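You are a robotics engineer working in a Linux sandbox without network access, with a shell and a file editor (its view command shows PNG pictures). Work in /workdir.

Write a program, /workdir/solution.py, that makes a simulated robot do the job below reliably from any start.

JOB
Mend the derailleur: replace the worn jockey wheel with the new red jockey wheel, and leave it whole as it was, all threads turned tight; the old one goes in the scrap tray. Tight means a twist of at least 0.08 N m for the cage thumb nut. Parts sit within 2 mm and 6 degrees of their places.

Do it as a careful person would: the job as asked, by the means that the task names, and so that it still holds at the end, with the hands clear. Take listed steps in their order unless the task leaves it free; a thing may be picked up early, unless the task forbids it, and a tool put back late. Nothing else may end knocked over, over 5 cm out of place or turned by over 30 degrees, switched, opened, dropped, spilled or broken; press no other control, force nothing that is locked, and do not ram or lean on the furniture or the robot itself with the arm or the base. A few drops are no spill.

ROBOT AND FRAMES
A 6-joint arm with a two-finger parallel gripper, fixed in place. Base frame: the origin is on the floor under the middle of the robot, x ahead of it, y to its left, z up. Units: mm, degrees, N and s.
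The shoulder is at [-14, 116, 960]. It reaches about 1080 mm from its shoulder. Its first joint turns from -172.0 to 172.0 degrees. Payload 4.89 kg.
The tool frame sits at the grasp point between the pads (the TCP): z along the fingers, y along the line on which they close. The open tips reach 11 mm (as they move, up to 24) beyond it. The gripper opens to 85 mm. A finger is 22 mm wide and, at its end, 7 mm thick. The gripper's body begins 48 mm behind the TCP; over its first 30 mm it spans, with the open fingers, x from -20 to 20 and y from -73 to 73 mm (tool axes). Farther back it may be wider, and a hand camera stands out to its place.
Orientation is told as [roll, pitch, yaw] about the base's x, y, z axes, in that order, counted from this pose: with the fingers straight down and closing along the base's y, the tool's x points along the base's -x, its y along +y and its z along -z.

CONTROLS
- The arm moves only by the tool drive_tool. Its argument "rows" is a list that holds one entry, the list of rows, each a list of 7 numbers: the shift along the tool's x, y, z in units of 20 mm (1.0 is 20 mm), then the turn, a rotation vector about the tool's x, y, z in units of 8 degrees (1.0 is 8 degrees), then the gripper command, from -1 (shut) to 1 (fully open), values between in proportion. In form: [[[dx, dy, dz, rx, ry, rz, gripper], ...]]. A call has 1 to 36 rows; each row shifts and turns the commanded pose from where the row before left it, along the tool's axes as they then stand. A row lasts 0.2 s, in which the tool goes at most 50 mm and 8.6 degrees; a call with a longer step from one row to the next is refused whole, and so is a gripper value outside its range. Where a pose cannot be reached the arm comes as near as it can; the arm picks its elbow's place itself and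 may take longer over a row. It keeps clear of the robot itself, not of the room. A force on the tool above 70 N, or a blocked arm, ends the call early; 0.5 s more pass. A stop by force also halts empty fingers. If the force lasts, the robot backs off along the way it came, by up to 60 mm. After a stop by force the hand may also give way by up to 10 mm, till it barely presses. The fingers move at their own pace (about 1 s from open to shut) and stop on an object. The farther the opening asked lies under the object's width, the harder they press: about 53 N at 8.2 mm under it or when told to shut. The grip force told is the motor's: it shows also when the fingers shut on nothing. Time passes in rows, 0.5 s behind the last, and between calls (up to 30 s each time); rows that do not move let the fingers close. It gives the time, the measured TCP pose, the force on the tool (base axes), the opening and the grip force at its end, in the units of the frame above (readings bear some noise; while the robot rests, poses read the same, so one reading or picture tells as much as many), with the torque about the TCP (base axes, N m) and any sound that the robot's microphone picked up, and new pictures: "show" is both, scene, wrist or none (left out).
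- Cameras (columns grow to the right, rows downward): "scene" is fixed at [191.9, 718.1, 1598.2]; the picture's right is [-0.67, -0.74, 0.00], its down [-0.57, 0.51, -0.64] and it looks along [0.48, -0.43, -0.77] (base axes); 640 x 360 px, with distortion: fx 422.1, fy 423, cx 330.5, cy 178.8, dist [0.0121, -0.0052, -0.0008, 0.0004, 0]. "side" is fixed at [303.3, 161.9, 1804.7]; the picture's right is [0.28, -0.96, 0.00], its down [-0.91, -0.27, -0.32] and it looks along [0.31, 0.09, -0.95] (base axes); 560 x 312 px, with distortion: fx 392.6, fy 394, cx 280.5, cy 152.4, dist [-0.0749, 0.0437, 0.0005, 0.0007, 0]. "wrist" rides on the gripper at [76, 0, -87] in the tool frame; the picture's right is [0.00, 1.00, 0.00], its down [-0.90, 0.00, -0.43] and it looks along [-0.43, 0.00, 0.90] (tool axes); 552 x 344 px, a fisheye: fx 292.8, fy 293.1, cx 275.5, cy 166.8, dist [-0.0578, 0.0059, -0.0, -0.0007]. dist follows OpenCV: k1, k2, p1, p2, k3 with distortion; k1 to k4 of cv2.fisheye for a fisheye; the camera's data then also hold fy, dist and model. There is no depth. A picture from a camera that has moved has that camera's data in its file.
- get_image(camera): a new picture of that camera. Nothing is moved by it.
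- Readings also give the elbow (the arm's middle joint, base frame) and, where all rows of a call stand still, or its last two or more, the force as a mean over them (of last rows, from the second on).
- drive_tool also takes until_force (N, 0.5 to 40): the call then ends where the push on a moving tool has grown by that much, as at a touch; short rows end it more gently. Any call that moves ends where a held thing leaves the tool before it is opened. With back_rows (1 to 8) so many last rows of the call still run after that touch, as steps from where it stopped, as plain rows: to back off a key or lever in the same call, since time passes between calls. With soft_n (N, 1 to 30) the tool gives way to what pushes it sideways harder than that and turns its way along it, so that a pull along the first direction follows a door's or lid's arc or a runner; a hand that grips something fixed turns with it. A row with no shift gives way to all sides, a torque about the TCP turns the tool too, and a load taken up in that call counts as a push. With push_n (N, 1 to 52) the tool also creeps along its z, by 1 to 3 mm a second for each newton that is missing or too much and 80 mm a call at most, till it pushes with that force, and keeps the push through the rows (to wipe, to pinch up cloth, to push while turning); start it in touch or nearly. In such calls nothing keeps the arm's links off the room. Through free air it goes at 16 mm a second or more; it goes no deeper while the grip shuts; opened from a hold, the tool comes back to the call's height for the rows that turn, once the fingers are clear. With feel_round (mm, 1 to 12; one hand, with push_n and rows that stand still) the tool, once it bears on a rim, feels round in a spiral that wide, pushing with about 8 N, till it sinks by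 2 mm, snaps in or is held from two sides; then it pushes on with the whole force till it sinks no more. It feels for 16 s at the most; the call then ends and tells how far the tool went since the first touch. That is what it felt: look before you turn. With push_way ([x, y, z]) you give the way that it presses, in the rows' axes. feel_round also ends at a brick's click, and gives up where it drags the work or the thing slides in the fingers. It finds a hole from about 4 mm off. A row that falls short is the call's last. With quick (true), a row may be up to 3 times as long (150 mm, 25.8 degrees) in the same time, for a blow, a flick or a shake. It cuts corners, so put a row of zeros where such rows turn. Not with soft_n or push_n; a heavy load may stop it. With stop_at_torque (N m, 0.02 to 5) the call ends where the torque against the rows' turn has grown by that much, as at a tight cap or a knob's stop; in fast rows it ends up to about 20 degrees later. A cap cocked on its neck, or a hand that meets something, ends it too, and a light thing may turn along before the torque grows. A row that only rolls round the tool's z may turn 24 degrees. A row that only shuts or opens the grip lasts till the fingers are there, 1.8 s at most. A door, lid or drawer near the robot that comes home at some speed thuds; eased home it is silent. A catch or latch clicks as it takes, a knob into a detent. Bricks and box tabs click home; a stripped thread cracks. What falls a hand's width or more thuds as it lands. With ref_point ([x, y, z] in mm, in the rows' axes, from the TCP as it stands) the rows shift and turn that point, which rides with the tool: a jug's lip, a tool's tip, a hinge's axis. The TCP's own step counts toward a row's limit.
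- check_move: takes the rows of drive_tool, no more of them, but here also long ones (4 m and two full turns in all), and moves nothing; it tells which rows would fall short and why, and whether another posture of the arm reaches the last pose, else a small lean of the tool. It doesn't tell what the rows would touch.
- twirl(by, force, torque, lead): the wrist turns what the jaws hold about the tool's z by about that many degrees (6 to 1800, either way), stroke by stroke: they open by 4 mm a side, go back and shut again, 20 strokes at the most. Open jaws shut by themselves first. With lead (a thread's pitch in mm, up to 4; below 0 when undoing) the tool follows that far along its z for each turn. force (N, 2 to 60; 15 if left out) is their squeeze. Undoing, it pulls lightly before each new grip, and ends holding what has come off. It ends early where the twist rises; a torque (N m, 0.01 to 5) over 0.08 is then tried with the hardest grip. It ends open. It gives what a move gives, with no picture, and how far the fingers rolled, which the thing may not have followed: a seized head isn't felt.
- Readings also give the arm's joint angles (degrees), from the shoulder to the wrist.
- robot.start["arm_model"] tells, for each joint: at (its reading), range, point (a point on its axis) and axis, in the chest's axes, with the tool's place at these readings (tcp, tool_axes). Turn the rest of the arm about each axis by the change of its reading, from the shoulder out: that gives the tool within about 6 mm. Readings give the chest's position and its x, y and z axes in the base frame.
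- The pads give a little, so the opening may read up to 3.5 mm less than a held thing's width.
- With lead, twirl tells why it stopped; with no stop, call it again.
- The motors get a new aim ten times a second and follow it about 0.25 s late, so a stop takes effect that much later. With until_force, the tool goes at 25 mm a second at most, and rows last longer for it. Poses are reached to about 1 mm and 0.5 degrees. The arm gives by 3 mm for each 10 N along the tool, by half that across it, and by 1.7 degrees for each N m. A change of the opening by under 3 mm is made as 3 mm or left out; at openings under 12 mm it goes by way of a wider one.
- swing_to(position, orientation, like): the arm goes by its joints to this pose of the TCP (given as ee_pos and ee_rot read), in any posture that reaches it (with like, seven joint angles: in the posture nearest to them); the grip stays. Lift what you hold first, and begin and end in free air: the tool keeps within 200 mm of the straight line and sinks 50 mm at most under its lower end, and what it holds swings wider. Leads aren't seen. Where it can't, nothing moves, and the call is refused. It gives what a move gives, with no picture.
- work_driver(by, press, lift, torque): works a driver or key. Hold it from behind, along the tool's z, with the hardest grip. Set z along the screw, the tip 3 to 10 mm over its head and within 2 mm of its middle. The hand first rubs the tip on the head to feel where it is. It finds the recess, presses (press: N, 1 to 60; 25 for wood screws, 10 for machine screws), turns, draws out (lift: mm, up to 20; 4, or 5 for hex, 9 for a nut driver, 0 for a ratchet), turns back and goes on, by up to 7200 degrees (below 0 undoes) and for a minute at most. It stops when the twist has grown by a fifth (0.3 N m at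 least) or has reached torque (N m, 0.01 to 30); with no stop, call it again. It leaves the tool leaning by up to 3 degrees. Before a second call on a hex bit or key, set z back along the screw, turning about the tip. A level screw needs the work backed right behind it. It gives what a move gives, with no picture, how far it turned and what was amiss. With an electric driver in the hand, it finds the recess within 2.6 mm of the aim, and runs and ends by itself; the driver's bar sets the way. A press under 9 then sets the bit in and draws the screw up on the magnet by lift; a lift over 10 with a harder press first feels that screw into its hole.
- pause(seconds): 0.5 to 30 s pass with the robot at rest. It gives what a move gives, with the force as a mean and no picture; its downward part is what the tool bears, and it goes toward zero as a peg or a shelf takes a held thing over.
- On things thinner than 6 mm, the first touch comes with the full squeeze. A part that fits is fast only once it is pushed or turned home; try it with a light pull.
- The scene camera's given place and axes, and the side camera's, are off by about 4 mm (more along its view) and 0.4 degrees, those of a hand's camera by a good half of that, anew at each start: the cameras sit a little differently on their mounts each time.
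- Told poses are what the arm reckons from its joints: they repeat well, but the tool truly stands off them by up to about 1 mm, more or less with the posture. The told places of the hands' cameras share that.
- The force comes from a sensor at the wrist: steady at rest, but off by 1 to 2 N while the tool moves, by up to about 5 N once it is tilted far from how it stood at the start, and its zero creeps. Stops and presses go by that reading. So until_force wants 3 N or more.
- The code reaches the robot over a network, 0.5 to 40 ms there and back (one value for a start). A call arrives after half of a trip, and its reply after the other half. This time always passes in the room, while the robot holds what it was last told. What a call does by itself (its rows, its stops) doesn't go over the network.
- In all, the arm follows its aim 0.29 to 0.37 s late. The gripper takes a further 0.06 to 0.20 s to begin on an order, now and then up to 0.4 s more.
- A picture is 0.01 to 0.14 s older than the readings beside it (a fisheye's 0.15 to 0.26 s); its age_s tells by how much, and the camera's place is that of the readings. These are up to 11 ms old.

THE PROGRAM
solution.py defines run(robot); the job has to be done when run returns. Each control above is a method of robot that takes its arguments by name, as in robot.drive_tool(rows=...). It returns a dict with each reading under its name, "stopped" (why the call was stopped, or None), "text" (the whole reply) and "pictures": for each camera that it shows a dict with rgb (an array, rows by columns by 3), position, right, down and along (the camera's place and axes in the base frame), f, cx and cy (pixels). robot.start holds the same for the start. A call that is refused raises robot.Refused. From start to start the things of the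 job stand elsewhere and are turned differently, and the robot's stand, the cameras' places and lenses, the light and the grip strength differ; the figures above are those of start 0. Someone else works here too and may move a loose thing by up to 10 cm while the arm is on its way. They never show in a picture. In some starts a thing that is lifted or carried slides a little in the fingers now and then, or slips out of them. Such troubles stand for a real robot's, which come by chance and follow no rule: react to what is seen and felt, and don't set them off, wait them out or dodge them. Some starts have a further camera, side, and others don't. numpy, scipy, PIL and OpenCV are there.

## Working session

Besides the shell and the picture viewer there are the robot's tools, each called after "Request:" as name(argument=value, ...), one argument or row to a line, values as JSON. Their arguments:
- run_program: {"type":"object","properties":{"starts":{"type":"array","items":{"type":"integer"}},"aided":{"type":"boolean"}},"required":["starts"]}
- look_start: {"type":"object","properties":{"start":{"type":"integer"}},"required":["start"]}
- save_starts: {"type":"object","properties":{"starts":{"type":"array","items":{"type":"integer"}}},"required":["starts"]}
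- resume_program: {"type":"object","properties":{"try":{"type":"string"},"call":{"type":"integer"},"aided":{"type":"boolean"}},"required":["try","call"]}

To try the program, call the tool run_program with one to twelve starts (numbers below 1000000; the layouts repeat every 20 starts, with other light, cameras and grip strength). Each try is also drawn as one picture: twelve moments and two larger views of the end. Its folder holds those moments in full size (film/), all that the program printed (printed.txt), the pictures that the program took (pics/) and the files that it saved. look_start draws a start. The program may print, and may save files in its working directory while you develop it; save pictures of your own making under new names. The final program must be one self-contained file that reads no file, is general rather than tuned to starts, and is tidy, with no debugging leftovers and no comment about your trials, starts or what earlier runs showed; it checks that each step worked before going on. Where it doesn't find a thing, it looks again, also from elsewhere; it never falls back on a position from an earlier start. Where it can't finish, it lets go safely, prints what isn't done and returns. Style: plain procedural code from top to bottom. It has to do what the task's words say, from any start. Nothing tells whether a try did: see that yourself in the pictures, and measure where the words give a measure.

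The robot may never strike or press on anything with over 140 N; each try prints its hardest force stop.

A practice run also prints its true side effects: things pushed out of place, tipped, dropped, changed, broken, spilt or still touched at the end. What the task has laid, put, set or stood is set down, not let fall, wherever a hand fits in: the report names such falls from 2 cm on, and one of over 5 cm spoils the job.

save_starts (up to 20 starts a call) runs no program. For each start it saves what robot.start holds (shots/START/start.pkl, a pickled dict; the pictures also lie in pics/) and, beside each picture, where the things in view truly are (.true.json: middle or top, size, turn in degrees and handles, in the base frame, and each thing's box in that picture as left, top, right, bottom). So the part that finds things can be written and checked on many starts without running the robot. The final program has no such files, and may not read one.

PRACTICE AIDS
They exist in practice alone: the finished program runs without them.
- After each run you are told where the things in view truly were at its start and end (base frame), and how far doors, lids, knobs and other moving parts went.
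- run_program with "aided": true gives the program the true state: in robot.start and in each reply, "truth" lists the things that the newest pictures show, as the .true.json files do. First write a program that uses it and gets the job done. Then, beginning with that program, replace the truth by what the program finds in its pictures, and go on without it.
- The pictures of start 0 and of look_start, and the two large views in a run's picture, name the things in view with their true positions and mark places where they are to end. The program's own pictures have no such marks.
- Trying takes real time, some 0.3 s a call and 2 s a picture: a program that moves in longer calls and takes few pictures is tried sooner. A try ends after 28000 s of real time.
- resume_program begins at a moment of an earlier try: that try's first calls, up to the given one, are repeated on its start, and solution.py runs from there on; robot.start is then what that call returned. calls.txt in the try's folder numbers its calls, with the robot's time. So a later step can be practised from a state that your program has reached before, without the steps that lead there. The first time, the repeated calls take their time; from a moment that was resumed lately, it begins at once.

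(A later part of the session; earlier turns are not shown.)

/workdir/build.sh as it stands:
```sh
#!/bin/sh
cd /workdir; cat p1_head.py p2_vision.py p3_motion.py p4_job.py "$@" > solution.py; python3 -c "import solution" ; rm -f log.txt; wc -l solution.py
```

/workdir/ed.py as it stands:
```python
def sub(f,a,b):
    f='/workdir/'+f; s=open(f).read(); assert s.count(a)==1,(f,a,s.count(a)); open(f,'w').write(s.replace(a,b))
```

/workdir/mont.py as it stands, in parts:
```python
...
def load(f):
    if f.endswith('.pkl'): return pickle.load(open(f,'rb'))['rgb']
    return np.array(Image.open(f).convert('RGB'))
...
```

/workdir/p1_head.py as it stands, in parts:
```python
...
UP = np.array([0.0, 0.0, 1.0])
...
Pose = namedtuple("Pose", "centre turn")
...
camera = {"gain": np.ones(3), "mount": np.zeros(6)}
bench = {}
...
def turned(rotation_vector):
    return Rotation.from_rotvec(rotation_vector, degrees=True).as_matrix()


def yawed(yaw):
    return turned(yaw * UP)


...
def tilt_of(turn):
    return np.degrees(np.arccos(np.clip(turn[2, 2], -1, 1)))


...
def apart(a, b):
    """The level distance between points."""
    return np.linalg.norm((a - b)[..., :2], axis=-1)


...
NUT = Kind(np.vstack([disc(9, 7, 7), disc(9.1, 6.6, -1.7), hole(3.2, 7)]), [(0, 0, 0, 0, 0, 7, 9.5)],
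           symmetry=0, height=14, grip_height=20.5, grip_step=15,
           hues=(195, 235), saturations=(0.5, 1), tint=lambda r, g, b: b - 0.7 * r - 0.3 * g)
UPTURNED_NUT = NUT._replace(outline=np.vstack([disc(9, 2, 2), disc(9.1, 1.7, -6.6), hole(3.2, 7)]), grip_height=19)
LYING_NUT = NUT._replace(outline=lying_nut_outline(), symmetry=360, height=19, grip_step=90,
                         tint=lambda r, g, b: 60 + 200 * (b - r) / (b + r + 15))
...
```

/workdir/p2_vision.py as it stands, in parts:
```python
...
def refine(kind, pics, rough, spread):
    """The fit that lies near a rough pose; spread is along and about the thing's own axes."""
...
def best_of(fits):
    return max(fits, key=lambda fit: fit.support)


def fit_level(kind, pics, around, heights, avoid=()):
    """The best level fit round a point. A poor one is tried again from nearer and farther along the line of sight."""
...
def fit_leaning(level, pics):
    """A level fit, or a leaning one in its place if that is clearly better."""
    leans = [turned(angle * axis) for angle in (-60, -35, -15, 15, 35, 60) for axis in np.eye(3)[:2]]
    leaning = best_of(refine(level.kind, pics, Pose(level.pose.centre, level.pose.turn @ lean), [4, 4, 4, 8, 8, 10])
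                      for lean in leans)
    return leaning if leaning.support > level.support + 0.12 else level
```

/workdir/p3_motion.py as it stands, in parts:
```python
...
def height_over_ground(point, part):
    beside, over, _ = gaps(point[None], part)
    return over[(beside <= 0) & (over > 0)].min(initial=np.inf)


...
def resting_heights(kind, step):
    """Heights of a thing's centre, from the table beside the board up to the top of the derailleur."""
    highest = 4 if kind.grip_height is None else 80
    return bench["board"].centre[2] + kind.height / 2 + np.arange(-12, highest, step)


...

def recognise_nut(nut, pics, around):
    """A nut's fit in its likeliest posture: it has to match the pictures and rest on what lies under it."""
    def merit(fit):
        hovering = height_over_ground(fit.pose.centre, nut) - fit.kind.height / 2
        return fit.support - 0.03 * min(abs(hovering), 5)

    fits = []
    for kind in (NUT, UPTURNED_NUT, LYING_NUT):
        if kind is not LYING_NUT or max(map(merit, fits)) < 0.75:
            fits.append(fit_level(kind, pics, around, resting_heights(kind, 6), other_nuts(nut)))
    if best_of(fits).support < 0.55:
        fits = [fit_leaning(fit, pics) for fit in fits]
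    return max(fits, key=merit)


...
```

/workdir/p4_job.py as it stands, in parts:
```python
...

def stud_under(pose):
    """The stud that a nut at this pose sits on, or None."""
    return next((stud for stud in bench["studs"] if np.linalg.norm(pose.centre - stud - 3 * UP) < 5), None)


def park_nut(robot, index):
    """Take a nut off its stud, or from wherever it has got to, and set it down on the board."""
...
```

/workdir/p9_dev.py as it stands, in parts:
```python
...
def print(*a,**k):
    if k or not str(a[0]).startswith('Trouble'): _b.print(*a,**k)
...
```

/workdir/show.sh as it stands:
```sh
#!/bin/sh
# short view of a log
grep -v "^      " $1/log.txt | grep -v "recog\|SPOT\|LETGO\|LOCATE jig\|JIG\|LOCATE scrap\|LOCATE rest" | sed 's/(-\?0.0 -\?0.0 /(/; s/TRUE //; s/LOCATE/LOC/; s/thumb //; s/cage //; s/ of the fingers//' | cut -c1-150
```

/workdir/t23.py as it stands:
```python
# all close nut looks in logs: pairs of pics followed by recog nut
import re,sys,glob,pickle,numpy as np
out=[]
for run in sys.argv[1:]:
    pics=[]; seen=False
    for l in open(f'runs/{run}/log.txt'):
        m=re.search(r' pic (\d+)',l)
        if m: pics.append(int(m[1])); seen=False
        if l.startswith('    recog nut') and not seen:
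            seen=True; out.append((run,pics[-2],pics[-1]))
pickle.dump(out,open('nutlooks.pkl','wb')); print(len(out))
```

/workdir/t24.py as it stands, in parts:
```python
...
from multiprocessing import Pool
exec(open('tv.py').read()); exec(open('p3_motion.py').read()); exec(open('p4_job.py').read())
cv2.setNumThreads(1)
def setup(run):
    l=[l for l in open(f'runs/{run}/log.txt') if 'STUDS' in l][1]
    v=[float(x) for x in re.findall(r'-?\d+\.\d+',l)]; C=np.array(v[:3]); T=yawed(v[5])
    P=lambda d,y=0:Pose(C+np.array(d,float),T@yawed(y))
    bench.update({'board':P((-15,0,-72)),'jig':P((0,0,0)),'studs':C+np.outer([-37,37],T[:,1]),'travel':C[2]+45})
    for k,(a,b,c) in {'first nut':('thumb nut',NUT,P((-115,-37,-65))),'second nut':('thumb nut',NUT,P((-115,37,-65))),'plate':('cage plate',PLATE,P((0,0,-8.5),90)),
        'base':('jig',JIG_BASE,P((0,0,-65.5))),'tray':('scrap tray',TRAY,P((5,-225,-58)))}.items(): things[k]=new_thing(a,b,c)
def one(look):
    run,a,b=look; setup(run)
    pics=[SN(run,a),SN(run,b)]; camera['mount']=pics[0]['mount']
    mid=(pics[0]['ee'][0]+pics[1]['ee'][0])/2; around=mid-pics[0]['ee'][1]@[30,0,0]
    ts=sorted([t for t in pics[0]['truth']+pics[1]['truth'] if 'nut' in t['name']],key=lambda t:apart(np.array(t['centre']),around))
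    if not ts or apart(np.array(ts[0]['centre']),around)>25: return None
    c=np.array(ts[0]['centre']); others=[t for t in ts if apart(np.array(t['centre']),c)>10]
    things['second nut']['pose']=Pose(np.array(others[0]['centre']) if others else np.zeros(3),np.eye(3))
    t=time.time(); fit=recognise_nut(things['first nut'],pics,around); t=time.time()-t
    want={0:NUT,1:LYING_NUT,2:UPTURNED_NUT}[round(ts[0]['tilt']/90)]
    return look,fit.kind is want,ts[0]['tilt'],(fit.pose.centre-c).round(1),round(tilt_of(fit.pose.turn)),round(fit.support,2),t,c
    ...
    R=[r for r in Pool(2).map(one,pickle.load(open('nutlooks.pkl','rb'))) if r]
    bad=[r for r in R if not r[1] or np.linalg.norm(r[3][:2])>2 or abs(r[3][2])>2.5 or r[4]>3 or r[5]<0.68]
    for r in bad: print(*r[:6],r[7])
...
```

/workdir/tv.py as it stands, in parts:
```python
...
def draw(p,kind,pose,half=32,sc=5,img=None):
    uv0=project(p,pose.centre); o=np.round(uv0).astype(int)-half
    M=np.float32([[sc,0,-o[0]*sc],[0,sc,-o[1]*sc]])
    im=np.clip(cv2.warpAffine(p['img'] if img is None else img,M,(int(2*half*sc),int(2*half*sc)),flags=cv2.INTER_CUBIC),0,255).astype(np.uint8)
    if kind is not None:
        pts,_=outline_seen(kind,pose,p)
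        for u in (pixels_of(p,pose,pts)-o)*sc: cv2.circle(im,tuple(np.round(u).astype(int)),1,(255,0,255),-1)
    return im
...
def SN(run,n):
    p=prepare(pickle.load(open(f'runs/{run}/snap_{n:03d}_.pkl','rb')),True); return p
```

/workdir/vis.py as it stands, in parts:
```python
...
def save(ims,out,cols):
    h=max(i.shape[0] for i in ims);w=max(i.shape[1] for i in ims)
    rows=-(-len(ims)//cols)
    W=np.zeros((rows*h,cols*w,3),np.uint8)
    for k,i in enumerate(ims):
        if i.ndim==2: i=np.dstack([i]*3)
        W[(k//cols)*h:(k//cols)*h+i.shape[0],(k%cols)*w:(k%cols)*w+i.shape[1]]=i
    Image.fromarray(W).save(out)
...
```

```bash
cd /workdir && ls runs | tail -12; cat short.sh; grep -n "t4[0-9]\b" runs/024_start5/log.txt | head; grep -n "LOCATE thumb" runs/024_start5/log.txt | head -60
```

```text
016_start13
017_start13
018_start13
019_start16
020_start16
021_start16
022_start15
022_start3
023_start1
023_start10
024_start4
024_start5
#!/bin/sh
./show.sh runs/$1 | grep -v "HELD\|LOWER\|slipped\|STUDS\|FEEL.*diff -\?0" | sed 's/ open [0-9]* / /; s/ cost 0.0 lack 0.0//; s/row .* from//; s/ call.*//' | awk '{k=$1; if(k=="LOC"){last=$0;next} if(last!=""){print last; last=""} ; if($0!=ps||k!="STEP")print; if(k=="STEP")ps=$0}' | cut -c1-100
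297:  LOCATE thumb nut (514.1 379.7 761.3)(0.0 0.0 -84.3) TRUE (514 380 761) y-7.0 t43
335:  LOCATE thumb nut (514.2 379.2 762.0)(0.0 0.0 -80.9) TRUE (514 380 761) y-7.0 t43
396:  LOCATE thumb nut (516.0 377.4 757.3)(0.0 -0.0 0.0) TRUE (514 380 761) y-8.0 t43
434:  LOCATE thumb nut (515.6 377.3 757.3)(0.0 -0.0 0.0) TRUE (514 380 761) y-8.0 t43
1376:  LOCATE thumb nut (509.8 426.0 759.2)(0.0 -0.0 -156.8) TRUE (507 427 761) y22.0 t43
1426:  LOCATE thumb nut (509.6 425.7 761.4)(-0.0 -0.0 -172.5) TRUE (507 427 761) y22.0 t43
1464:  LOCATE thumb nut (508.5 425.3 761.8)(0.0 -0.0 -172.6) TRUE (507 427 761) y22.0 t43
1521:  LOCATE thumb nut (515.5 378.6 763.0)(-0.0 0.0 24.7) TRUE (515 380 761) y105.0 t43
1574:  LOCATE thumb nut (515.5 378.5 762.3)(-0.0 0.0 25.4) TRUE (515 380 761) y105.0 t43
1624:  LOCATE thumb nut (515.6 378.6 762.5)(-0.0 0.0 26.7) TRUE (515 380 761) y105.0 t43
61:  LOCATE thumb nut (630.3 312.4 824.6)(0.0 -0.0 -0.0) TRUE (630 313 824) y-90.0 t0
125:  LOCATE thumb nut (630.5 311.9 828.7)(0.0 -0.0 0.0) TRUE (630 313 829) y55.0 t0
164:  LOCATE thumb nut (630.6 386.3 823.4)(0.0 -0.0 0.0) TRUE (630 387 824) y-90.0 t0
229:  LOCATE thumb nut (630.7 385.8 828.7)(0.0 -0.0 0.0) TRUE (630 387 829) y60.0 t0
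297:  LOCATE thumb nut (514.1 379.7 761.3)(0.0 0.0 -84.3) TRUE (514 380 761) y-7.0 t43
335:  LOCATE thumb nut (514.2 379.2 762.0)(0.0 0.0 -80.9) TRUE (514 380 761) y-7.0 t43
396:  LOCATE thumb nut (516.0 377.4 757.3)(0.0 -0.0 0.0) TRUE (514 380 761) y-8.0 t43
434:  LOCATE thumb nut (515.6 377.3 757.3)(0.0 -0.0 0.0) TRUE (514 380 761) y-8.0 t43
1107:  LOCATE thumb nut (515.2 312.1 758.1)(0.0 -0.0 0.0) TRUE (515 312 759) y54.0 t0
1116:  LOCATE thumb nut (515.2 311.7 757.4)(0.0 -0.0 0.0) TRUE (515 312 759) y54.0 t0
1175:  LOCATE thumb nut (630.4 312.3 834.0)(0.0 -0.0 0.0) TRUE (630 313 829) y60.0 t0
1221:  LOCATE thumb nut (630.6 312.2 833.8)(0.0 -0.0 -0.0) TRUE (630 313 829) y60.0 t0
1255:  LOCATE thumb nut (630.4 312.2 829.1)(0.0 -0.0 0.0) TRUE (630 313 829) y60.0 t0
1283:  LOCATE thumb nut (516.0 311.9 758.6)(0.0 -0.0 -0.0) TRUE (516 312 759) y65.0 t0
1292:  LOCATE thumb nut (516.3 311.9 758.2)(0.0 -0.0 -0.0) TRUE (516 312 759) y65.0 t0
1376:  LOCATE thumb nut (509.8 426.0 759.2)(0.0 -0.0 -156.8) TRUE (507 427 761) y22.0 t43
1426:  LOCATE thumb nut (509.6 425.7 761.4)(-0.0 -0.0 -172.5) TRUE (507 427 761) y22.0 t43
1464:  LOCATE thumb nut (508.5 425.3 761.8)(0.0 -0.0 -172.6) TRUE (507 427 761) y22.0 t43
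1521:  LOCATE thumb nut (515.5 378.6 763.0)(-0.0 0.0 24.7) TRUE (515 380 761) y105.0 t43
1574:  LOCATE thumb nut (515.5 378.5 762.3)(-0.0 0.0 25.4) TRUE (515 380 761) y105.0 t43
1624:  LOCATE thumb nut (515.6 378.6 762.5)(-0.0 0.0 26.7) TRUE (515 380 761) y105.0 t43
1662:  LOCATE thumb nut (516.5 380.2 762.0)(0.0 -0.0 -84.2) TRUE (515 380 761) y105.0 t43
1719:  LOCATE thumb nut (513.3 426.7 761.4)(0.0 0.0 -94.0) TRUE (511 426 761) y97.0 t43
1768:  LOCATE thumb nut (497.0 344.0 760.0)(-0.0 0.0 -94.8) TRUE (496 344 761) y-3.0 t90
1802:  LOCATE thumb nut (497.7 343.5 759.6)(-0.0 -0.0 -94.8) TRUE (496 344 761) y-3.0 t90
1824:  LOCATE thumb nut (497.0 343.7 760.3)(-0.0 0.0 -93.8) TRUE (496 344 761) y-3.0 t90
1934:  LOCATE thumb nut (434.5 445.6 745.9)(0.0 -0.0 -0.0) TRUE (434 446 747) y-40.0 t180
1980:  LOCATE thumb nut (434.4 445.6 745.7)(0.0 -0.0 0.0) TRUE (434 446 747) y-40.0 t180
1989:  LOCATE thumb nut (434.3 445.4 746.2)(0.0 -0.0 0.0) TRUE (434 446 747) y-40.0 t180
2018:  LOCATE thumb nut (516.3 386.6 758.6)(0.0 -0.0 0.0) TRUE (515 387 759) y-39.0 t180
2061:  LOCATE thumb nut (519.5 394.9 759.4)(-0.0 -0.0 -89.8) TRUE (518 395 761) y1.0 t90
2090:  LOCATE thumb nut (520.4 395.3 758.0)(0.0 -0.0 0.0) TRUE (520 396 759) y23.0 t0
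2099:  LOCATE thumb nut (520.4 395.3 758.2)(0.0 -0.0 0.0) TRUE (520 396 759) y23.0 t0
2162:  LOCATE thumb nut (630.4 386.0 828.3)(0.0 -0.0 -0.0) TRUE (630 387 829) y23.0 t0
2208:  LOCATE thumb nut (630.3 386.0 828.6)(0.0 -0.0 0.0) TRUE (630 387 829) y23.0 t0
2235:  LOCATE thumb nut (515.5 386.2 758.6)(0.0 -0.0 0.0) TRUE (515 387 759) y4.0 t0
2244:  LOCATE thumb nut (515.7 386.3 757.8)(0.0 -0.0 -0.0) TRUE (515 387 759) y4.0 t0
```

```bash
cd /workdir && cat tv.py; cat p8_near.py p8_drop.py; grep -h "LOCATE thumb" runs/*/log.txt | grep -o " t[0-9]*$" | sort | uniq -c
```

```text
import glob,pickle,sys,time
exec(open('p1_head.py').read()); exec(open('p2_vision.py').read())
import vis
def LD(s,n,run='009'):
    f=glob.glob(f'runs/{run}_start{s}/snap_{n:03d}_*.pkl')
    if not f: return None
    p=prepare(pickle.load(open(f[0],'rb')),True); p['name']=f[0].split('snap_')[1][:-4]; return p
def tr(p,name): return [np.array(t['centre']) for t in p['truth'] if name in t['name'] and 'centre' in t]
def orth(p,c,half,step): return np.clip(sample(p['img'],project(p,level_grid(np.array(c,float),half,step))),0,255).astype(np.uint8)
def draw(p,kind,pose,half=32,sc=5,img=None):
    uv0=project(p,pose.centre); o=np.round(uv0).astype(int)-half
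    M=np.float32([[sc,0,-o[0]*sc],[0,sc,-o[1]*sc]])
    im=np.clip(cv2.warpAffine(p['img'] if img is None else img,M,(int(2*half*sc),int(2*half*sc)),flags=cv2.INTER_CUBIC),0,255).astype(np.uint8)
    if kind is not None:
        pts,_=outline_seen(kind,pose,p)
        for u in (pixels_of(p,pose,pts)-o)*sc: cv2.circle(im,tuple(np.round(u).astype(int)),1,(255,0,255),-1)
    return im
def calib(s,ns=(2,3,4,5)):
    pics=[LD(s,n) for n in ns]; C=tr(pics[0],'plate')[0].copy(); C[2]=824
    def poses(v):
        camera['mount']=v[4:]
        T=yawed(v[3]); return [Pose(C+v[:3]+T@[0,y,0],T) for y in(-37,37)]
    v,sup=fit_outlines(NUT,pics,poses,np.array([10,10,.01,5,3,3,3,.3,.3,.3]),(10,8,5,3,2,2))
    return pics,poses(v),v,sup
def eul(T): return Rotation.from_matrix(T).as_euler('xyz',degrees=True).round(1)
def SN(run,n):
    p=prepare(pickle.load(open(f'runs/{run}/snap_{n:03d}_.pkl','rb')),True); return p

# ---- dev only: deliberate drops right over the studs
import random as _rnd
_left={}
_attempt=attempt
def attempt(robot,step,*a):
    _left['n']=DROPS.get(step.__name__ if step.__name__!='g' else step.real,0)
    return _attempt(robot,step,*a)
DROPS={'park_nut':1,'fit_nut':1,'take_off_plate':2,'scrap_worn_wheel':2,'fit_new_wheel':2,'fit_plate':3}; ATTEMPTS=16
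def _cut(k):
    rows=k['rows'][0]
    if not hand['part'] or 'push_n' in k or not _left.get('n') or tilt_of(hand['held'].turn)>5 or len(rows)<2: return False
    a,b=hand['aim'].centre,hand['pose'].centre
    if min(apart(a,bench['jig'].centre),apart(b,bench['jig'].centre))>45 or _rnd.random()<0.45: return False
    n=len(rows)-1
    i=_rnd.randrange(0,n) if apart(a,b)<10 else max(n-_rnd.randrange(0,2),0) if apart(a,bench['jig'].centre)<45 else 0
    _left['n']-=1
    g=rows[0][6]+25/42.5
    k['rows']=[rows[:i]+[[0]*6+[g]]]
    _log(f"DROP row {i} of {n} from {_f(b,0)} to {_f(a,0)}")
    return True
_S['cut']=_cut

# ---- dev only: deliberate drops
import random as _rnd
_left={}
_attempt=attempt
def attempt(robot,step,*a):
    _left['n']=DROPS.get(step.__name__ if step.__name__!='g' else step.real,0)
    return _attempt(robot,step,*a)
DROPS={'park_nut':1,'fit_nut':3}; ATTEMPTS=16
def _cut(k):
    rows=k['rows'][0]
    if not hand['part'] or len(k)>1 or not _left.get('n') or tilt_of(hand['held'].turn)>5: return False
    if apart(hand['aim'].centre,hand['pose'].centre)<45 or hand['aim'].centre[2]>bench['travel']+40: return False
    n=len(rows)-1; i=_rnd.randrange(-1,n)
    _left['n']-=1
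    g=rows[0][6]+25/42.5
    lead=[[0]*6+[g]] if i<0 else []
    k['rows']=[lead+[r if j<i else r[:6]+[g] for j,r in enumerate(rows[:i+3])]]
    _log(f"DROP row {i} of {n} from {_f(hand['pose'].centre,0)} to {_f(hand['aim'].centre,0)}")
    return True
_S['cut']=_cut
    139  t0
     38  t180
     12  t43
      2  t51
     52  t90
```

```bash
cd /workdir && python3 t23.py 024_start5 024_start4 023_start1 023_start10 022_start15 022_start3 && cat > t25.py <<'E'
exec(open('t24.py').read().split("def one")[0])
looks=pickle.load(open('nutlooks.pkl','rb'))
ims=[]
for run,a,b in looks:
    setup(run); pics=[SN(run,a),SN(run,b)]; camera['mount']=pics[0]['mount']
    mid=(pics[0]['ee'][0]+pics[1]['ee'][0])/2; around=mid-pics[0]['ee'][1]@[30,0,0]
    ts=sorted([t for t in pics[0]['truth']+pics[1]['truth'] if 'nut' in t['name']],key=lambda t:apart(np.array(t['centre']),around))
    if not ts or apart(np.array(ts[0]['centre']),around)>25: continue
    t=ts[0]
    if 20<t['tilt']<70:
        c=np.array(t['centre'],float)
        fits=[refine(NUT,pics,Pose(c,yawed(y)@turned([0,43,0])),[4,4,4,8,8,10]) for y in range(0,360,45)]
        f=best_of(fits)
        lv=[fit_level(k,pics,around,resting_heights(k,6)) for k in (NUT,UPTURNED_NUT,LYING_NUT)]
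        print(run,a,t['tilt'],t['yaw'],'lean',round(f.support,2),(f.pose.centre-c).round(1),round(tilt_of(f.pose.turn)),round(np.degrees(np.arctan2(f.pose.turn[1,2],f.pose.turn[0,2]))),'level',[round(x.support,2) for x in lv])
        ims.append(np.vstack([np.hstack([draw(p,None,f.pose,half=20),draw(p,NUT,f.pose,half=20)]) for p in pics]))
from PIL import Image
Image.fromarray(np.vstack([np.hstack(ims[i:i+3]) for i in (0,3)]) if len(ims)>=6 else np.hstack(ims)).save('v.png')
E
python3 t25.py; sed -n 1824,1935p runs/024_start5/log.txt | grep -v "refine" | cut -c1-190 | tail -60
```

```text
205
024_start5 35 43 -7.0 lean 0.9 [ 0.7 -0.2 -1.3] 41 -99 level [np.float64(0.58), np.float64(0.57), np.float64(0.59)]
024_start5 37 43 -7.0 lean 0.93 [ 0.7 -0.5 -1.6] 41 -96 level [np.float64(0.88), np.float64(0.78), np.float64(0.59)]
024_start5 42 43 -8.0 lean 0.91 [ 0.6  0.1 -0.6] 40 -101 level [np.float64(0.86), np.float64(0.79), np.float64(0.57)]
024_start5 44 43 -8.0 lean 0.95 [ 0.5  0.1 -0.7] 41 -101 level [np.float64(0.87), np.float64(0.8), np.float64(0.58)]
024_start5 147 43 22.0 lean 0.9 [ 0.7 -0.2 -0.7] 41 -69 level [np.float64(0.57), np.float64(0.64), np.float64(0.66)]
024_start5 152 43 22.0 lean 0.92 [ 1.3 -0.2 -1.4] 40 -71 level [np.float64(0.6), np.float64(0.65), np.float64(0.65)]
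024_start5 154 43 22.0 lean 0.89 [ 0.3 -0.7 -1.5] 40 -68 level [np.float64(0.6), np.float64(0.63), np.float64(0.69)]
024_start5 156 43 105.0 lean 0.77 [ 0.6 -0.6 -1.1] 33 9 level [np.float64(0.61), np.float64(0.69), np.float64(0.66)]
024_start5 160 43 105.0 lean 0.77 [ 0.7 -0.9 -1.3] 33 12 level [np.float64(0.6), np.float64(0.6), np.float64(0.67)]
024_start5 165 43 105.0 lean 0.78 [ 0.8 -0.6 -1.6] 34 9 level [np.float64(0.59), np.float64(0.65), np.float64(0.69)]
024_start5 167 43 105.0 lean 0.75 [ 0.7 -0.7 -1.7] 34 11 level [np.float64(0.62), np.float64(0.67), np.float64(0.7)]
024_start5 169 43 97.0 lean 0.78 [ 1.  -0.2 -1.5] 35 2 level [np.float64(0.62), np.float64(0.67), np.float64(0.67)]
024_start4 141 51 98.0 lean 0.7 [ 0.3 -0.8 -2.2] 47 -116 level [np.float64(0.5), np.float64(0.61), np.float64(0.52)]
024_start4 143 51 98.0 lean 0.73 [ 0.  -0.4 -1.3] 47 -118 level [np.float64(0.67), np.float64(0.58), np.float64(0.51)]
  LOCATE thumb nut (497.0 343.7 760.3)(-0.0 0.0 -93.8) TRUE (496 344 761) y-3.0 t90
      -
  TAKE (497.0 343.7 780.8)(0.0 0.0 -3.8) open 26 cost 0.0 lack 0.0
      #729 drive  t 1794.9 (497.4 343.7 869.4) (0.2 -0.1 -3.9) F (0.4 -0.7 0.3) Tz -0.02 gap 25.5 0.0 
      #730 drive  t 1795.8 (497.4 343.9 869.3) (0.2 -0.1 -3.9) F (0.3 -0.7 0.4) Tz -0.01 gap 25.5 0.0 
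      #731 drive {'until_force': 5} t 1799.5 (497.6 343.6 798.3) (0.2 -0.1 -3.9) F (0.3 -0.7 1.2) Tz -0.01 gap 25.5 0.1 
      #732 drive {'until_force': 3} t 1803.9 (497.4 343.9 779.8) (0.2 -0.1 -3.9) F (-0.2 -1.0 1.0) Tz -0.01 gap 25.5 0.1 
      #733 drive  t 1805.4 (497.4 343.9 779.9) (0.2 -0.1 -3.9) F (-0.1 -0.9 1.0) Tz 0.0 gap 14.1 31.1 
      -
      #734 drive {'until_force': 12} t 1807.4 (497.6 343.8 805.0) (0.2 -0.1 -3.9) F (-0.1 -1.0 0.3) Tz -0.03 gap 14.1 31.4 
      #735 drive  t 1808.8 (497.1 343.6 868.6) (0.2 -0.1 -3.9) F (-0.3 -1.1 0.4) Tz -0.02 gap 7.6 0.1 stopped in row 5: the held thing left the tool; the commanded pose is now the measured o
   LETGO (496.7 343.7 849.0)(-0.0 0.0 -93.8)
      #736 drive  t 1810.1 (497.0 343.6 868.8) (0.2 -0.1 -3.9) F (-0.0 -1.1 0.3) Tz -0.02 gap 26.2 0.0 
      #737 pause {'seconds': 2} t 1812.6 (497.0 343.6 868.8) (0.2 -0.1 -3.9) F (-0.0 -1.1 0.3) Tz -0.02 gap 26.2 0.2 
TROUBLE the thumb nut has slipped out of the fingers
STEP fit_nut call 737 t 1812.6
      #738 drive  t 1814.6 (660.5 303.7 868.8) (-0.1 0.2 -0.2) F (-0.2 -1.1 0.5) Tz -0.02 gap 85.1 0.1 
      #739 pic 182
      #740 drive  t 1816.3 (660.0 394.6 868.8) (0.1 -0.2 -0.8) F (-0.1 -1.3 1.0) Tz -0.01 gap 85.1 0.1 
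      #741 pic 183
    recog jig (630.3 349.4 758.4)(0.0 -0.0 -0.2) sup 0.95 col 0.88
  LOCATE jig (630.3 349.4 758.4)(0.0 -0.0 -0.2) TRUE (630 350 790) y-90.0 t0
  JIG (630.5 348.8 823.7)(0.0 -0.0 -0.2)
      #742 drive  t 1818.6 (526.9 298.7 868.2) (0.1 -0.1 -0.3) F (0.3 -0.5 0.6) Tz -0.02 gap 85.1 0.0 
      #743 pic 184
      #744 drive  t 1820.1 (527.3 388.6 868.2) (0.0 -0.1 -0.3) F (-0.1 -1.4 0.3) Tz -0.02 gap 85.1 0.1 
      #745 pic 185
    recog nut (435.3 423.9 769.7)(0.0 -0.0 0.0) sup 0.23 col 0.44
    recog cage t (435.7 426.0 771.8)(-0.0 0.0 0.0) sup 0.28 col 0.49
    recog thumb (435.6 424.2 776.4)(0.0 -0.0 9.9) sup 0.29 col 0.44
      #746 drive  t 1829.8 (526.4 298.8 958.4) (0.1 -0.1 -0.3) F (-0.4 -0.8 0.7) Tz -0.02 gap 85.1 0.0 
      #747 pic 186
      #748 drive  t 1831.3 (526.7 388.2 958.2) (0.0 -0.1 -0.3) F (-0.5 -0.7 0.1) Tz -0.03 gap 85.1 0.1 
      #749 pic 187
      #750 drive  t 1833.3 (464.1 399.6 868.6) (0.0 -0.1 -0.3) F (0.4 -0.6 0.5) Tz -0.01 gap 85.1 0.0 
      #751 pic 188
      #752 drive  t 1834.8 (465.2 489.8 868.6) (0.0 -0.1 -0.3) F (0.1 -1.3 0.1) Tz -0.01 gap 85.1 0.0 
      #753 pic 189
    recog nut (434.5 445.7 741.1)(0.0 -0.0 0.0) sup 0.70 col 1.00
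    recog cage t (434.5 445.6 745.9)(0.0 -0.0 -0.0) sup 0.79 col 1.00
  LOCATE thumb nut (434.5 445.6 745.9)(0.0 -0.0 -0.0) TRUE (434 446 747) y-40.0 t180
STEP park_nut call 753 t 1834.8
```

View /workdir/v.png

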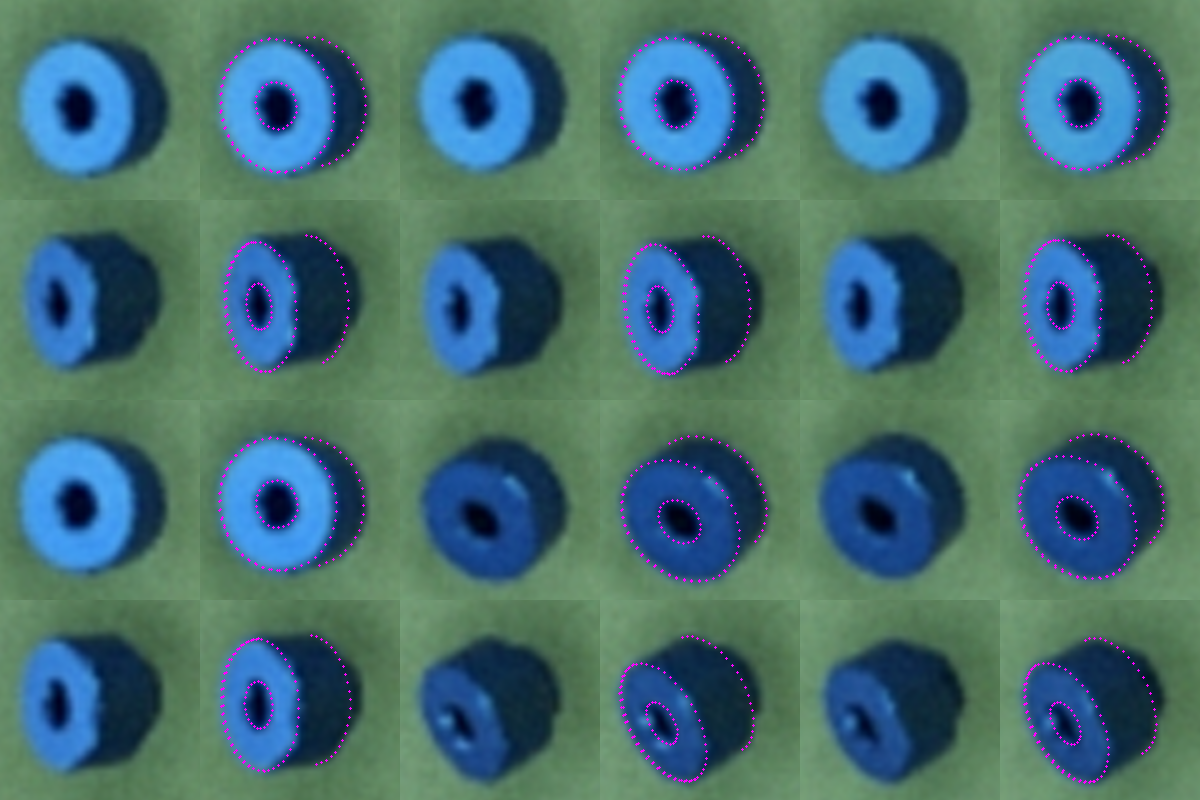

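```bash
cd /workdir && cat > e.py <<'E'
from ed import sub
sub('p3_motion.py','''        hovering = height_over_ground(fit.pose.centre, nut) - fit.kind.height / 2
        return fit.support - 0.03 * min(abs(hovering), 5)
''','''        hovering = height_over_ground(fit.pose.centre, nut) - fit.kind.height / 2 - tilt_of(fit.pose.turn) / 40
        return fit.support - (0.03 * min(abs(hovering), 5) if stud_under(fit.pose) is None else 0)
''')
sub('p3_motion.py','''    if best_of(fits).support < 0.55:
        fits = [fit_leaning(fit, pics) for fit in fits]
''','''    if max(map(merit, fits)) < 0.72:
        centre = max(fits, key=merit).pose.centre
        fits += [refine(NUT, pics, Pose(centre, yawed(yaw) @ turned([0, 43, 0])), [4, 4, 4, 8, 8, 10])
                 for yaw in range(0, 360, 45)]
    if best_of(fits).support < 0.55:
        fits = [fit_leaning(fit, pics) for fit in fits[:3]]
''')
sub('p4_job.py','''def stud_under(pose):
    """The stud that a nut at this pose sits on, or None."""
    return next((stud for stud in bench["studs"] if np.linalg.norm(pose.centre - stud - 3 * UP) < 5), None)


''','')
sub('p3_motion.py','''def recognise_nut(''','''def stud_under(pose):
    """The stud that a nut at this pose sits on, or None."""
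    return next((stud for stud in bench["studs"] if np.linalg.norm(pose.centre - stud - 3 * UP) < 5), None)


def recognise_nut(''')
sub('t24.py',"want={0:NUT,1:LYING_NUT,2:UPTURNED_NUT}[round(ts[0]['tilt']/90)]","want=NUT if ts[0]['tilt']<60 else {0:NUT,1:LYING_NUT,2:UPTURNED_NUT}[round(ts[0]['tilt']/90)]")
sub('t24.py',"r[4]>3 or r[5]<0.68","abs(r[4]-(r[2] if r[2]<60 else 0))>5 or r[5]<0.68")
E
python3 e.py; python3 t23.py $(ls runs | grep -E "^0(1[4-9]|2[0-4])" | while read r; do [ -f runs/$r/log.txt ] && grep -q STUDS runs/$r/log.txt && echo $r; done); time python3 t24.py
```

```text
227
('023_start1', 82, 83) True 90 [ 0.3 -0.4 -0.4] 0 0.66 [400. 354. 749.]
('023_start1', 93, 94) True 90 [ 0.4 -0.1 -0.8] 0 0.65 [400. 354. 749.]
('023_start1', 97, 98) True 90 [-0.3 -0.7  1.4] 0 0.62 [400. 354. 749.]
('023_start1', 105, 106) True 90 [ 0.9 -0.1 -2. ] 0 0.63 [400. 354. 749.]
('023_start1', 109, 110) True 90 [ 0.6 -0.1 -2.2] 0 0.66 [400. 354. 749.]
('023_start1', 113, 114) True 90 [ 0.1 -0.3 -0.6] 0 0.67 [400. 354. 749.]
('023_start1', 132, 133) True 90 [-0.3 -0.1  1.3] 0 0.64 [400. 354. 749.]
('023_start1', 140, 141) True 90 [ 0.7 -0.2 -2.1] 0 0.64 [400. 354. 749.]
('023_start1', 144, 145) True 90 [-0.4 -0.5  2.2] 0 0.64 [400. 354. 749.]
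('023_start1', 165, 166) True 90 [ 0.1 -0.4 -2.6] 0 0.69 [401. 355. 749.]
('024_start5', 156, 157) True 43 [ 0.6 -0.8 -1. ] 33 0.76 [515. 380. 761.]
('024_start5', 160, 161) True 43 [ 0.6 -0.9 -1.2] 34 0.75 [515. 380. 761.]
('024_start5', 165, 166) True 43 [ 0.8 -0.6 -1.5] 34 0.8 [515. 380. 761.]
('024_start5', 167, 168) True 43 [ 0.7 -0.6 -1.7] 34 0.78 [515. 380. 761.]
('024_start5', 169, 170) True 43 [ 1.1 -0.2 -1.5] 36 0.81 [511. 426. 761.]
190 bad 15 time 2.17
real	3m45.403s
user	6m45.534s
sys	0m1.431s
```

```bash
cd /workdir && grep -n "def stud_under" p*.py && sed -n '/^def stud_under/,/^def recognise(/p' p3_motion.py && cat show.sh
```

```text
p3_motion.py:257:def stud_under(pose):
def stud_under(pose):
    """The stud that a nut at this pose sits on, or None."""
    return next((stud for stud in bench["studs"] if np.linalg.norm(pose.centre - stud - 3 * UP) < 5), None)


def recognise_nut(nut, pics, around):
    """A nut's fit in its likeliest posture: it has to match the pictures and rest on what lies under it."""
    def merit(fit):
        hovering = height_over_ground(fit.pose.centre, nut) - fit.kind.height / 2 - tilt_of(fit.pose.turn) / 40
        return fit.support - (0.03 * min(abs(hovering), 5) if stud_under(fit.pose) is None else 0)

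    fits = []
    for kind in (NUT, UPTURNED_NUT, LYING_NUT):
        if kind is not LYING_NUT or max(map(merit, fits)) < 0.75:
            fits.append(fit_level(kind, pics, around, resting_heights(kind, 6), other_nuts(nut)))
    if max(map(merit, fits)) < 0.72:
        centre = max(fits, key=merit).pose.centre
        fits += [refine(NUT, pics, Pose(centre, yawed(yaw) @ turned([0, 43, 0])), [4, 4, 4, 8, 8, 10])
                 for yaw in range(0, 360, 45)]
    if best_of(fits).support < 0.55:
        fits = [fit_leaning(fit, pics) for fit in fits[:3]]
    return max(fits, key=merit)


def recognise(thing, pics, around):
#!/bin/sh
# short view of a log
grep -v "^      " $1/log.txt | grep -v "recog\|SPOT\|LETGO\|LOCATE jig\|JIG\|LOCATE scrap\|LOCATE rest" | sed 's/(-\?0.0 -\?0.0 /(/; s/TRUE //; s/LOCATE/LOC/; s/thumb //; s/cage //; s/ of the fingers//' | cut -c1-150
```

```bash
cd /workdir && sed -i "s/^DROPS=.*/DROPS={'take_off_plate':1,'scrap_worn_wheel':2,'fit_new_wheel':2,'fit_plate':2,'fit_nut':1}; ATTEMPTS=12/" p8_drop.py && ./build.sh p9_dev.py p8_drop.py
```

```text
1301 solution.py
```

Request:
run_program(
  starts=[2,7],
  aided=true,
)

```text
start 2: the program ran to its end; ended at 2206 s after 1146 calls; force stops 0; side effects: dr worn was dropped, not set down; picture: runs/025_start2/film.png
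truly, at the start (base frame, mm): black jockey wheel middle [630.0, 387.0, 810.0], turned -90.0 degrees; red jockey wheel middle [625.0, 550.0, 768.0], turned -90.0 degrees; cage plate middle [630.0, 350.0, 815.0], turned -90.0 degrees; cage thumb nut middle [630.0, 387.0, 824.0], turned -90.0 degrees; cage thumb nut middle [630.0, 313.0, 824.0], turned -90.0 degrees; worn jockey wheel middle [630.0, 313.0, 810.0], turned -90.0 degrees; scrap top [635.0, 125.0, 756.0], turned -90.0 degrees; scrap tray middle [635.0, 125.0, 766.0], turned -90.0 degrees; derailleur in its jig middle [630.0, 350.0, 790.0], turned -90.0 degrees; derailleur board middle [615.0, 350.0, 754.0], turned -90.0 degrees; derailleur leaflet middle [892.0, 24.0, 873.0], turned -91.0 degrees
truly, at the end (base frame, mm): black jockey wheel middle [630.0, 387.0, 810.0], turned -90.0 degrees; red jockey wheel middle [630.0, 313.0, 810.0], turned -155.0 degrees; cage plate middle [532.0, 544.0, 772.0], turned -87.0 degrees; cage thumb nut middle [514.0, 386.0, 759.0], turned -112.0 degrees; cage thumb nut middle [515.0, 313.0, 759.0], turned -112.0 degrees; worn jockey wheel middle [668.0, 146.0, 760.0], turned -75.0 degrees; scrap top [657.0, 119.0, 756.0], turned -78.0 degrees; scrap tray middle [657.0, 119.0, 766.0], turned -78.0 degrees; derailleur leaflet middle [892.0, 24.0, 873.0], turned -91.0 degrees; derailleur in its jig middle [630.0, 350.0, 790.0], turned -90.0 degrees; derailleur board middle [615.0, 350.0, 754.0], turned -90.0 degrees
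Not done: fit the cage plate; screw the first thumb nut tight; screw the second thumb nut tight; see that the worn wheel lies in the tray.

start 7: the program ran to its end; ended at 2269 s after 892 calls; force stops 0; side effects: dr worn was dropped, not set down; picture: runs/025_start7/film.png
truly, at the start (base frame, mm): black jockey wheel middle [630.0, 387.0, 810.0], turned -90.0 degrees; red jockey wheel middle [625.0, 550.0, 768.0], turned -90.0 degrees; cage plate middle [630.0, 350.0, 815.0], turned -90.0 degrees; cage thumb nut middle [630.0, 387.0, 824.0], turned -90.0 degrees; cage thumb nut middle [630.0, 313.0, 824.0], turned -90.0 degrees; worn jockey wheel middle [630.0, 313.0, 810.0], turned -90.0 degrees; scrap top [635.0, 125.0, 756.0], turned -90.0 degrees; derailleur in its jig middle [630.0, 350.0, 790.0], turned -90.0 degrees; derailleur board middle [615.0, 350.0, 754.0], turned -90.0 degrees; scrap tray middle [635.0, 125.0, 766.0], turned -90.0 degrees
truly, at the end (base frame, mm): black jockey wheel middle [630.0, 387.0, 810.0], turned -88.0 degrees; red jockey wheel middle [629.0, 313.0, 810.0], turned 172.0 degrees; cage plate middle [630.0, 350.0, 815.0], turned -90.0 degrees; cage thumb nut middle [630.0, 387.0, 824.0], turned -114.0 degrees; cage thumb nut middle [630.0, 313.0, 824.0], turned 24.0 degrees; worn jockey wheel middle [681.0, 128.0, 760.0], turned -35.0 degrees; scrap top [664.0, 118.0, 756.0], turned -74.0 degrees; scrap tray middle [664.0, 118.0, 766.0], turned -74.0 degrees; derailleur leaflet middle [957.0, 127.0, 873.0], turned -86.0 degrees; derailleur in its jig middle [630.0, 350.0, 790.0], turned -90.0 degrees; derailleur board middle [615.0, 350.0, 754.0], turned -90.0 degrees
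The derailleur is mended.
```

```bash
cd /workdir; ./short.sh 025_start2 | sed -n '12,140p'
```

```text
  LOC worn wheel (629.6 312.8 811.3)(-16.1) (630 313 810) y-90.0 t0
  TAKE (629.6 312.8 829.0)(0.3)
DROP  (630 313 868) to (665 80 868)
  LOC worn wheel (629.8 312.8 810.1)(-19.0) (630 313 810) y-93.0 t0
  TAKE (629.8 312.8 827.8)(-2.7)
DROP  (630 313 869) to (665 80 868)
  LOC worn wheel (650.7 149.6 760.0)(-15.1) (651 150 760) y-89.0 t0
STEP fit_new_wheel
  LOC new wheel (625.2 549.9 767.9)(16.5) (625 550 768) y-90.0 t0
  TAKE (625.2 549.9 785.6)(0.1)
DROP  (625 550 869) to (630 313 868)
  LOC new wheel (626.9 372.0 820.2)(24.3 -24.6 11.7) (627 372 820) y-84.0 t35
  TAKE (621.8 363.5 834.9)(-4.8 -33.8 67.6) cost 3.5 lack 0.0
  LOC new wheel (630.1 312.6 810.6)(-49.0) (630 313 810) y-155.0 t0
STEP fit_plate
  LOC plate (535.0 549.3 765.5)(89.8) (535 550 765) y-90.0 t0
  TAKE (535.0 549.3 787.0)(89.8)
DROP  (535 550 867) to (630 350 869)
  LOC plate (536.2 546.9 765.7)(93.7) (536 547 765) y-86.0 t0
  TAKE (536.2 546.9 787.2)(-86.3)
DROP  (536 547 869) to (630 351 869)
  LOC plate (668.5 123.4 780.5)(73.9 -8.6 91.8) (532 544 772) y-87.0 t90
  SHOVE (650.1 77.1 810.0)(8.3) by (49 7 0) cost -31.0 lack 0.0
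TROUBLE the plate is not to be seen
  LOC plate (669.7 122.9 776.2)(71.6 -0.4 89.5) (532 544 772) y-87.0 t90
  SHOVE (648.6 86.1 812.9)(89.8) by (50 -0 0) cost -31.7 lack 0.0
  LOC plate (670.2 71.2 760.6)(77.0 7.2 7.9) (532 544 772) y-87.0 t90
  SHOVE (712.6 96.5 791.5)(2.2) by (4 -110 0) cost -29.5 lack 0.0
  LOC plate (669.8 70.8 760.3)(74.5 7.0 7.5) (532 544 772) y-87.0 t90
  SHOVE (710.4 96.3 792.0)(-87.8) by (4 -110 0) cost -29.5 lack 0.0
TROUBLE the plate is not to be seen
TROUBLE the plate is not to be seen
TROUBLE the plate is not to be seen
TROUBLE the plate is not to be seen
TROUBLE the plate is not to be seen
TROUBLE the plate is not to be seen
TROUBLE the plate is not to be seen
  LOC plate (667.7 66.2 749.2)(78.2 -6.9 14.2) (532 544 772) y-87.0 t90
  SHOVE (616.7 72.7 782.6)(0.0 -30.0 19.8) by (37 -104 0) cost -17.0 lack 3.0
  TAKE (636.7 36.7 749.1)(78.2 -6.9 14.2) cost 70.6 lack 3.0
TROUBLE the arm fell short of its aim
TROUBLE the plate is not to be seen
END 2206.2
```

```bash
cd /workdir && ./short.sh 025_start7 | sed -n '12,90p'; grep -n "LOCATE scrap" runs/025_start7/log.txt runs/025_start2/log.txt | cut -c1-140
```

```text
  SHOVE (711.6 101.2 795.0)(12.3) by (11 -49 0) cost -30.1 lack 0.0
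  LOC plate (626.2 349.8 825.1)(-60.9 -2.3 87.7) (627 350 826) y-92.0 t59
  TAKE (607.4 350.1 835.6)(-60.9 -2.3 87.7) cost 43.7 lack 0.0
STEP scrap_worn_wheel
  LOC worn wheel (630.9 313.3 810.6)(15.0) (630 313 810) y-92.0 t0
  TAKE (630.9 313.3 828.3)(-1.4)
DROP  (630 313 870) to (695 74 869)
  LOC worn wheel (650.8 239.3 760.5)(20.5 -8.2 20.2) (650 239 761) y-85.0 t21
  TAKE (650.7 232.7 776.9)(0.8 -22.0 87.0) cost 0.7 lack 0.1
DROP  (650 190 883) to (694 73 869)
  LOC worn wheel (683.7 130.7 769.7)(30.8 -6.7 -61.9) (684 131 769) y-40.0 t148
STEP fit_new_wheel
  LOC new wheel (625.0 550.3 767.6)(16.4) (625 550 768) y-90.0 t0
  TAKE (625.0 550.3 785.3)(0.0)
DROP  (626 550 870) to (631 313 869)
  LOC new wheel (625.7 458.3 761.5)(-22.7 5.5 14.0) (626 458 762) y-91.0 t22
  TAKE (625.5 465.3 777.7)(-2.5 -23.2 -82.5) cost 2.0 lack 0.0
TROUBLE the fingers did not close on the new wheel
  LOC new wheel (627.8 461.6 760.9)(-20.6 3.6 9.5) (628 461 761) y-97.0 t20
  TAKE (625.2 463.9 778.9)(-11.1 17.8 57.5) cost 12.2 lack 0.0
DROP  (625 503 882) to (626 313 869)
  LOC new wheel (627.3 449.6 766.5)(-38.6 -10.9 -13.0) (627 449 768) y-130.0 t40
  SHOVE (606.7 421.2 802.2)(-31.8) by (26 42 0) cost -32.5 lack 0.0
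  LOC new wheel (637.6 468.4 755.8)(-18.2) (637 468 756) y-125.0 t0
  TAKE (637.6 468.4 773.5)(80.0)
  LOC new wheel (629.9 312.5 810.0)(-83.5) (629 313 810) y170.0 t0
STEP fit_plate
  LOC plate (534.3 551.5 765.0)(90.6) (534 551 765) y-89.0 t0
  TAKE (534.3 551.5 786.5)(90.6)
DROP  (534 552 870) to (630 350 869)
  LOC plate (600.2 396.3 767.5)(80.3) (600 396 767) y-100.0 t180
  TAKE (606.4 432.3 791.0)(0.0 15.0 80.3) cost 24.3 lack 0.0
  UNCOVER (-5.0 8.7 0.0)
  LOC plate (529.2 230.4 753.2)(89.3) (529 230 753) y-91.0 t180
  TAKE (529.2 230.4 774.7)(89.3)
DROP  (529 231 870) to (630 351 869)
  LOC plate (605.5 318.7 767.3)(90.3) (605 319 767) y-90.0 t0
  SHOVE (634.7 279.2 792.2)(0.0 -30.0 90.3) by (-50 -0 0) cost -23.5 lack 0.0
  LOC plate (582.6 322.9 767.7)(68.3) (583 323 767) y-112.0 t0
  TAKE (568.9 288.5 789.2)(68.3) cost 22.0 lack 0.0
  LOC plate (531.9 230.3 753.2)(90.5) (531 230 753) y-90.0 t0
  TAKE (531.9 230.3 774.7)(90.5)
STEP fit_nut
  LOC nut (515.7 312.4 757.4)(-0.0) (515 313 759) y-113.0 t0
  TAKE (515.7 312.4 777.9)(-0.0)
DROP  (515 312 868) to (630 313 869)
  LOC nut (540.4 304.7 758.4)(0.0) (539 305 759) y-32.0 t180
STEP park_nut
  LOC nut (539.0 304.4 758.4)(-0.0) (539 305 759) y-32.0 t180
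  TAKE (539.0 304.4 777.4)(-0.0)
  LOC nut (505.7 334.3 758.1)(-0.0) (505 335 759) y-32.0 t180
STEP tip_nut
  TAKE (505.7 324.8 778.4)(0.0 -25.0 90.0)
  LOC nut (506.2 341.8 759.9)(-90.6) (506 341 761) y0.0 t90
  TAKE (506.0 322.7 774.9)(-0.0 48.0 -90.6)
  LOC nut (505.8 341.7 757.7)(-0.0) (506 342 759) y22.0 t0
  TAKE (505.8 341.7 778.2)(-0.0)
STEP fit_nut
  LOC nut (515.5 386.5 757.3)(-0.0) (515 387 759) y-113.0 t0
  TAKE (515.5 386.5 777.8)(-0.0)
DROP  (516 386 868) to (630 387 869)
  LOC nut (493.6 354.6 760.1)(157.2) (493 355 761) y67.0 t90
STEP park_nut
  LOC nut (493.6 354.7 759.8)(156.7) (493 355 761) y67.0 t90
  TAKE (493.6 354.7 780.3)(-23.3)
  LOC nut (520.0 390.4 758.9)(-92.0) (519 390 761) y180.0 t90
STEP tip_nut
  TAKE (519.3 371.3 773.9)(-0.0 48.0 -92.0) cost 0.0 lack 0.5
  LOC nut (520.2 390.8 757.2)(-0.0) (520 391 759) y-114.0 t0
  TAKE (520.2 390.8 777.7)(-0.0)
STEP scrap_worn_wheel
  LOC worn wheel (680.4 128.6 760.1)(-59.0) (681 128 760) y-35.0 t180
END 2268.6
runs/025_start7/log.txt:788:  LOCATE scrap tray (664.5 118.5 764.8)(0.0 -0.0 16.1) TRUE (664 118 766) y-74.0 t0
runs/025_start7/log.txt:826:  LOCATE scrap tray (664.3 118.1 765.3)(0.0 -0.0 16.1) TRUE (664 118 766) y-74.0 t0
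runs/025_start7/log.txt:912:  LOCATE scrap tray (664.3 118.6 765.2)(0.0 -0.0 16.2) TRUE (664 118 766) y-74.0 t0
runs/025_start7/log.txt:2476:  LOCATE scrap tray (664.2 118.5 765.3)(0.0 -0.0 16.1) TRUE (664 118 766) y-74.0 t0
runs/025_start2/log.txt:220:  LOCATE scrap tray (634.8 124.7 765.3)(-0.0 -0.0 -0.1) TRUE (635 125 766) y-90.0 t0
runs/025_start2/log.txt:258:  LOCATE scrap tray (634.8 124.8 765.2)(0.0 -0.0 0.1) TRUE (635 125 766) y-90.0 t0
runs/025_start2/log.txt:302:  LOCATE scrap tray (635.0 124.8 765.1)(0.0 -0.0 0.1) TRUE (635 125 766) y-90.0 t0
```

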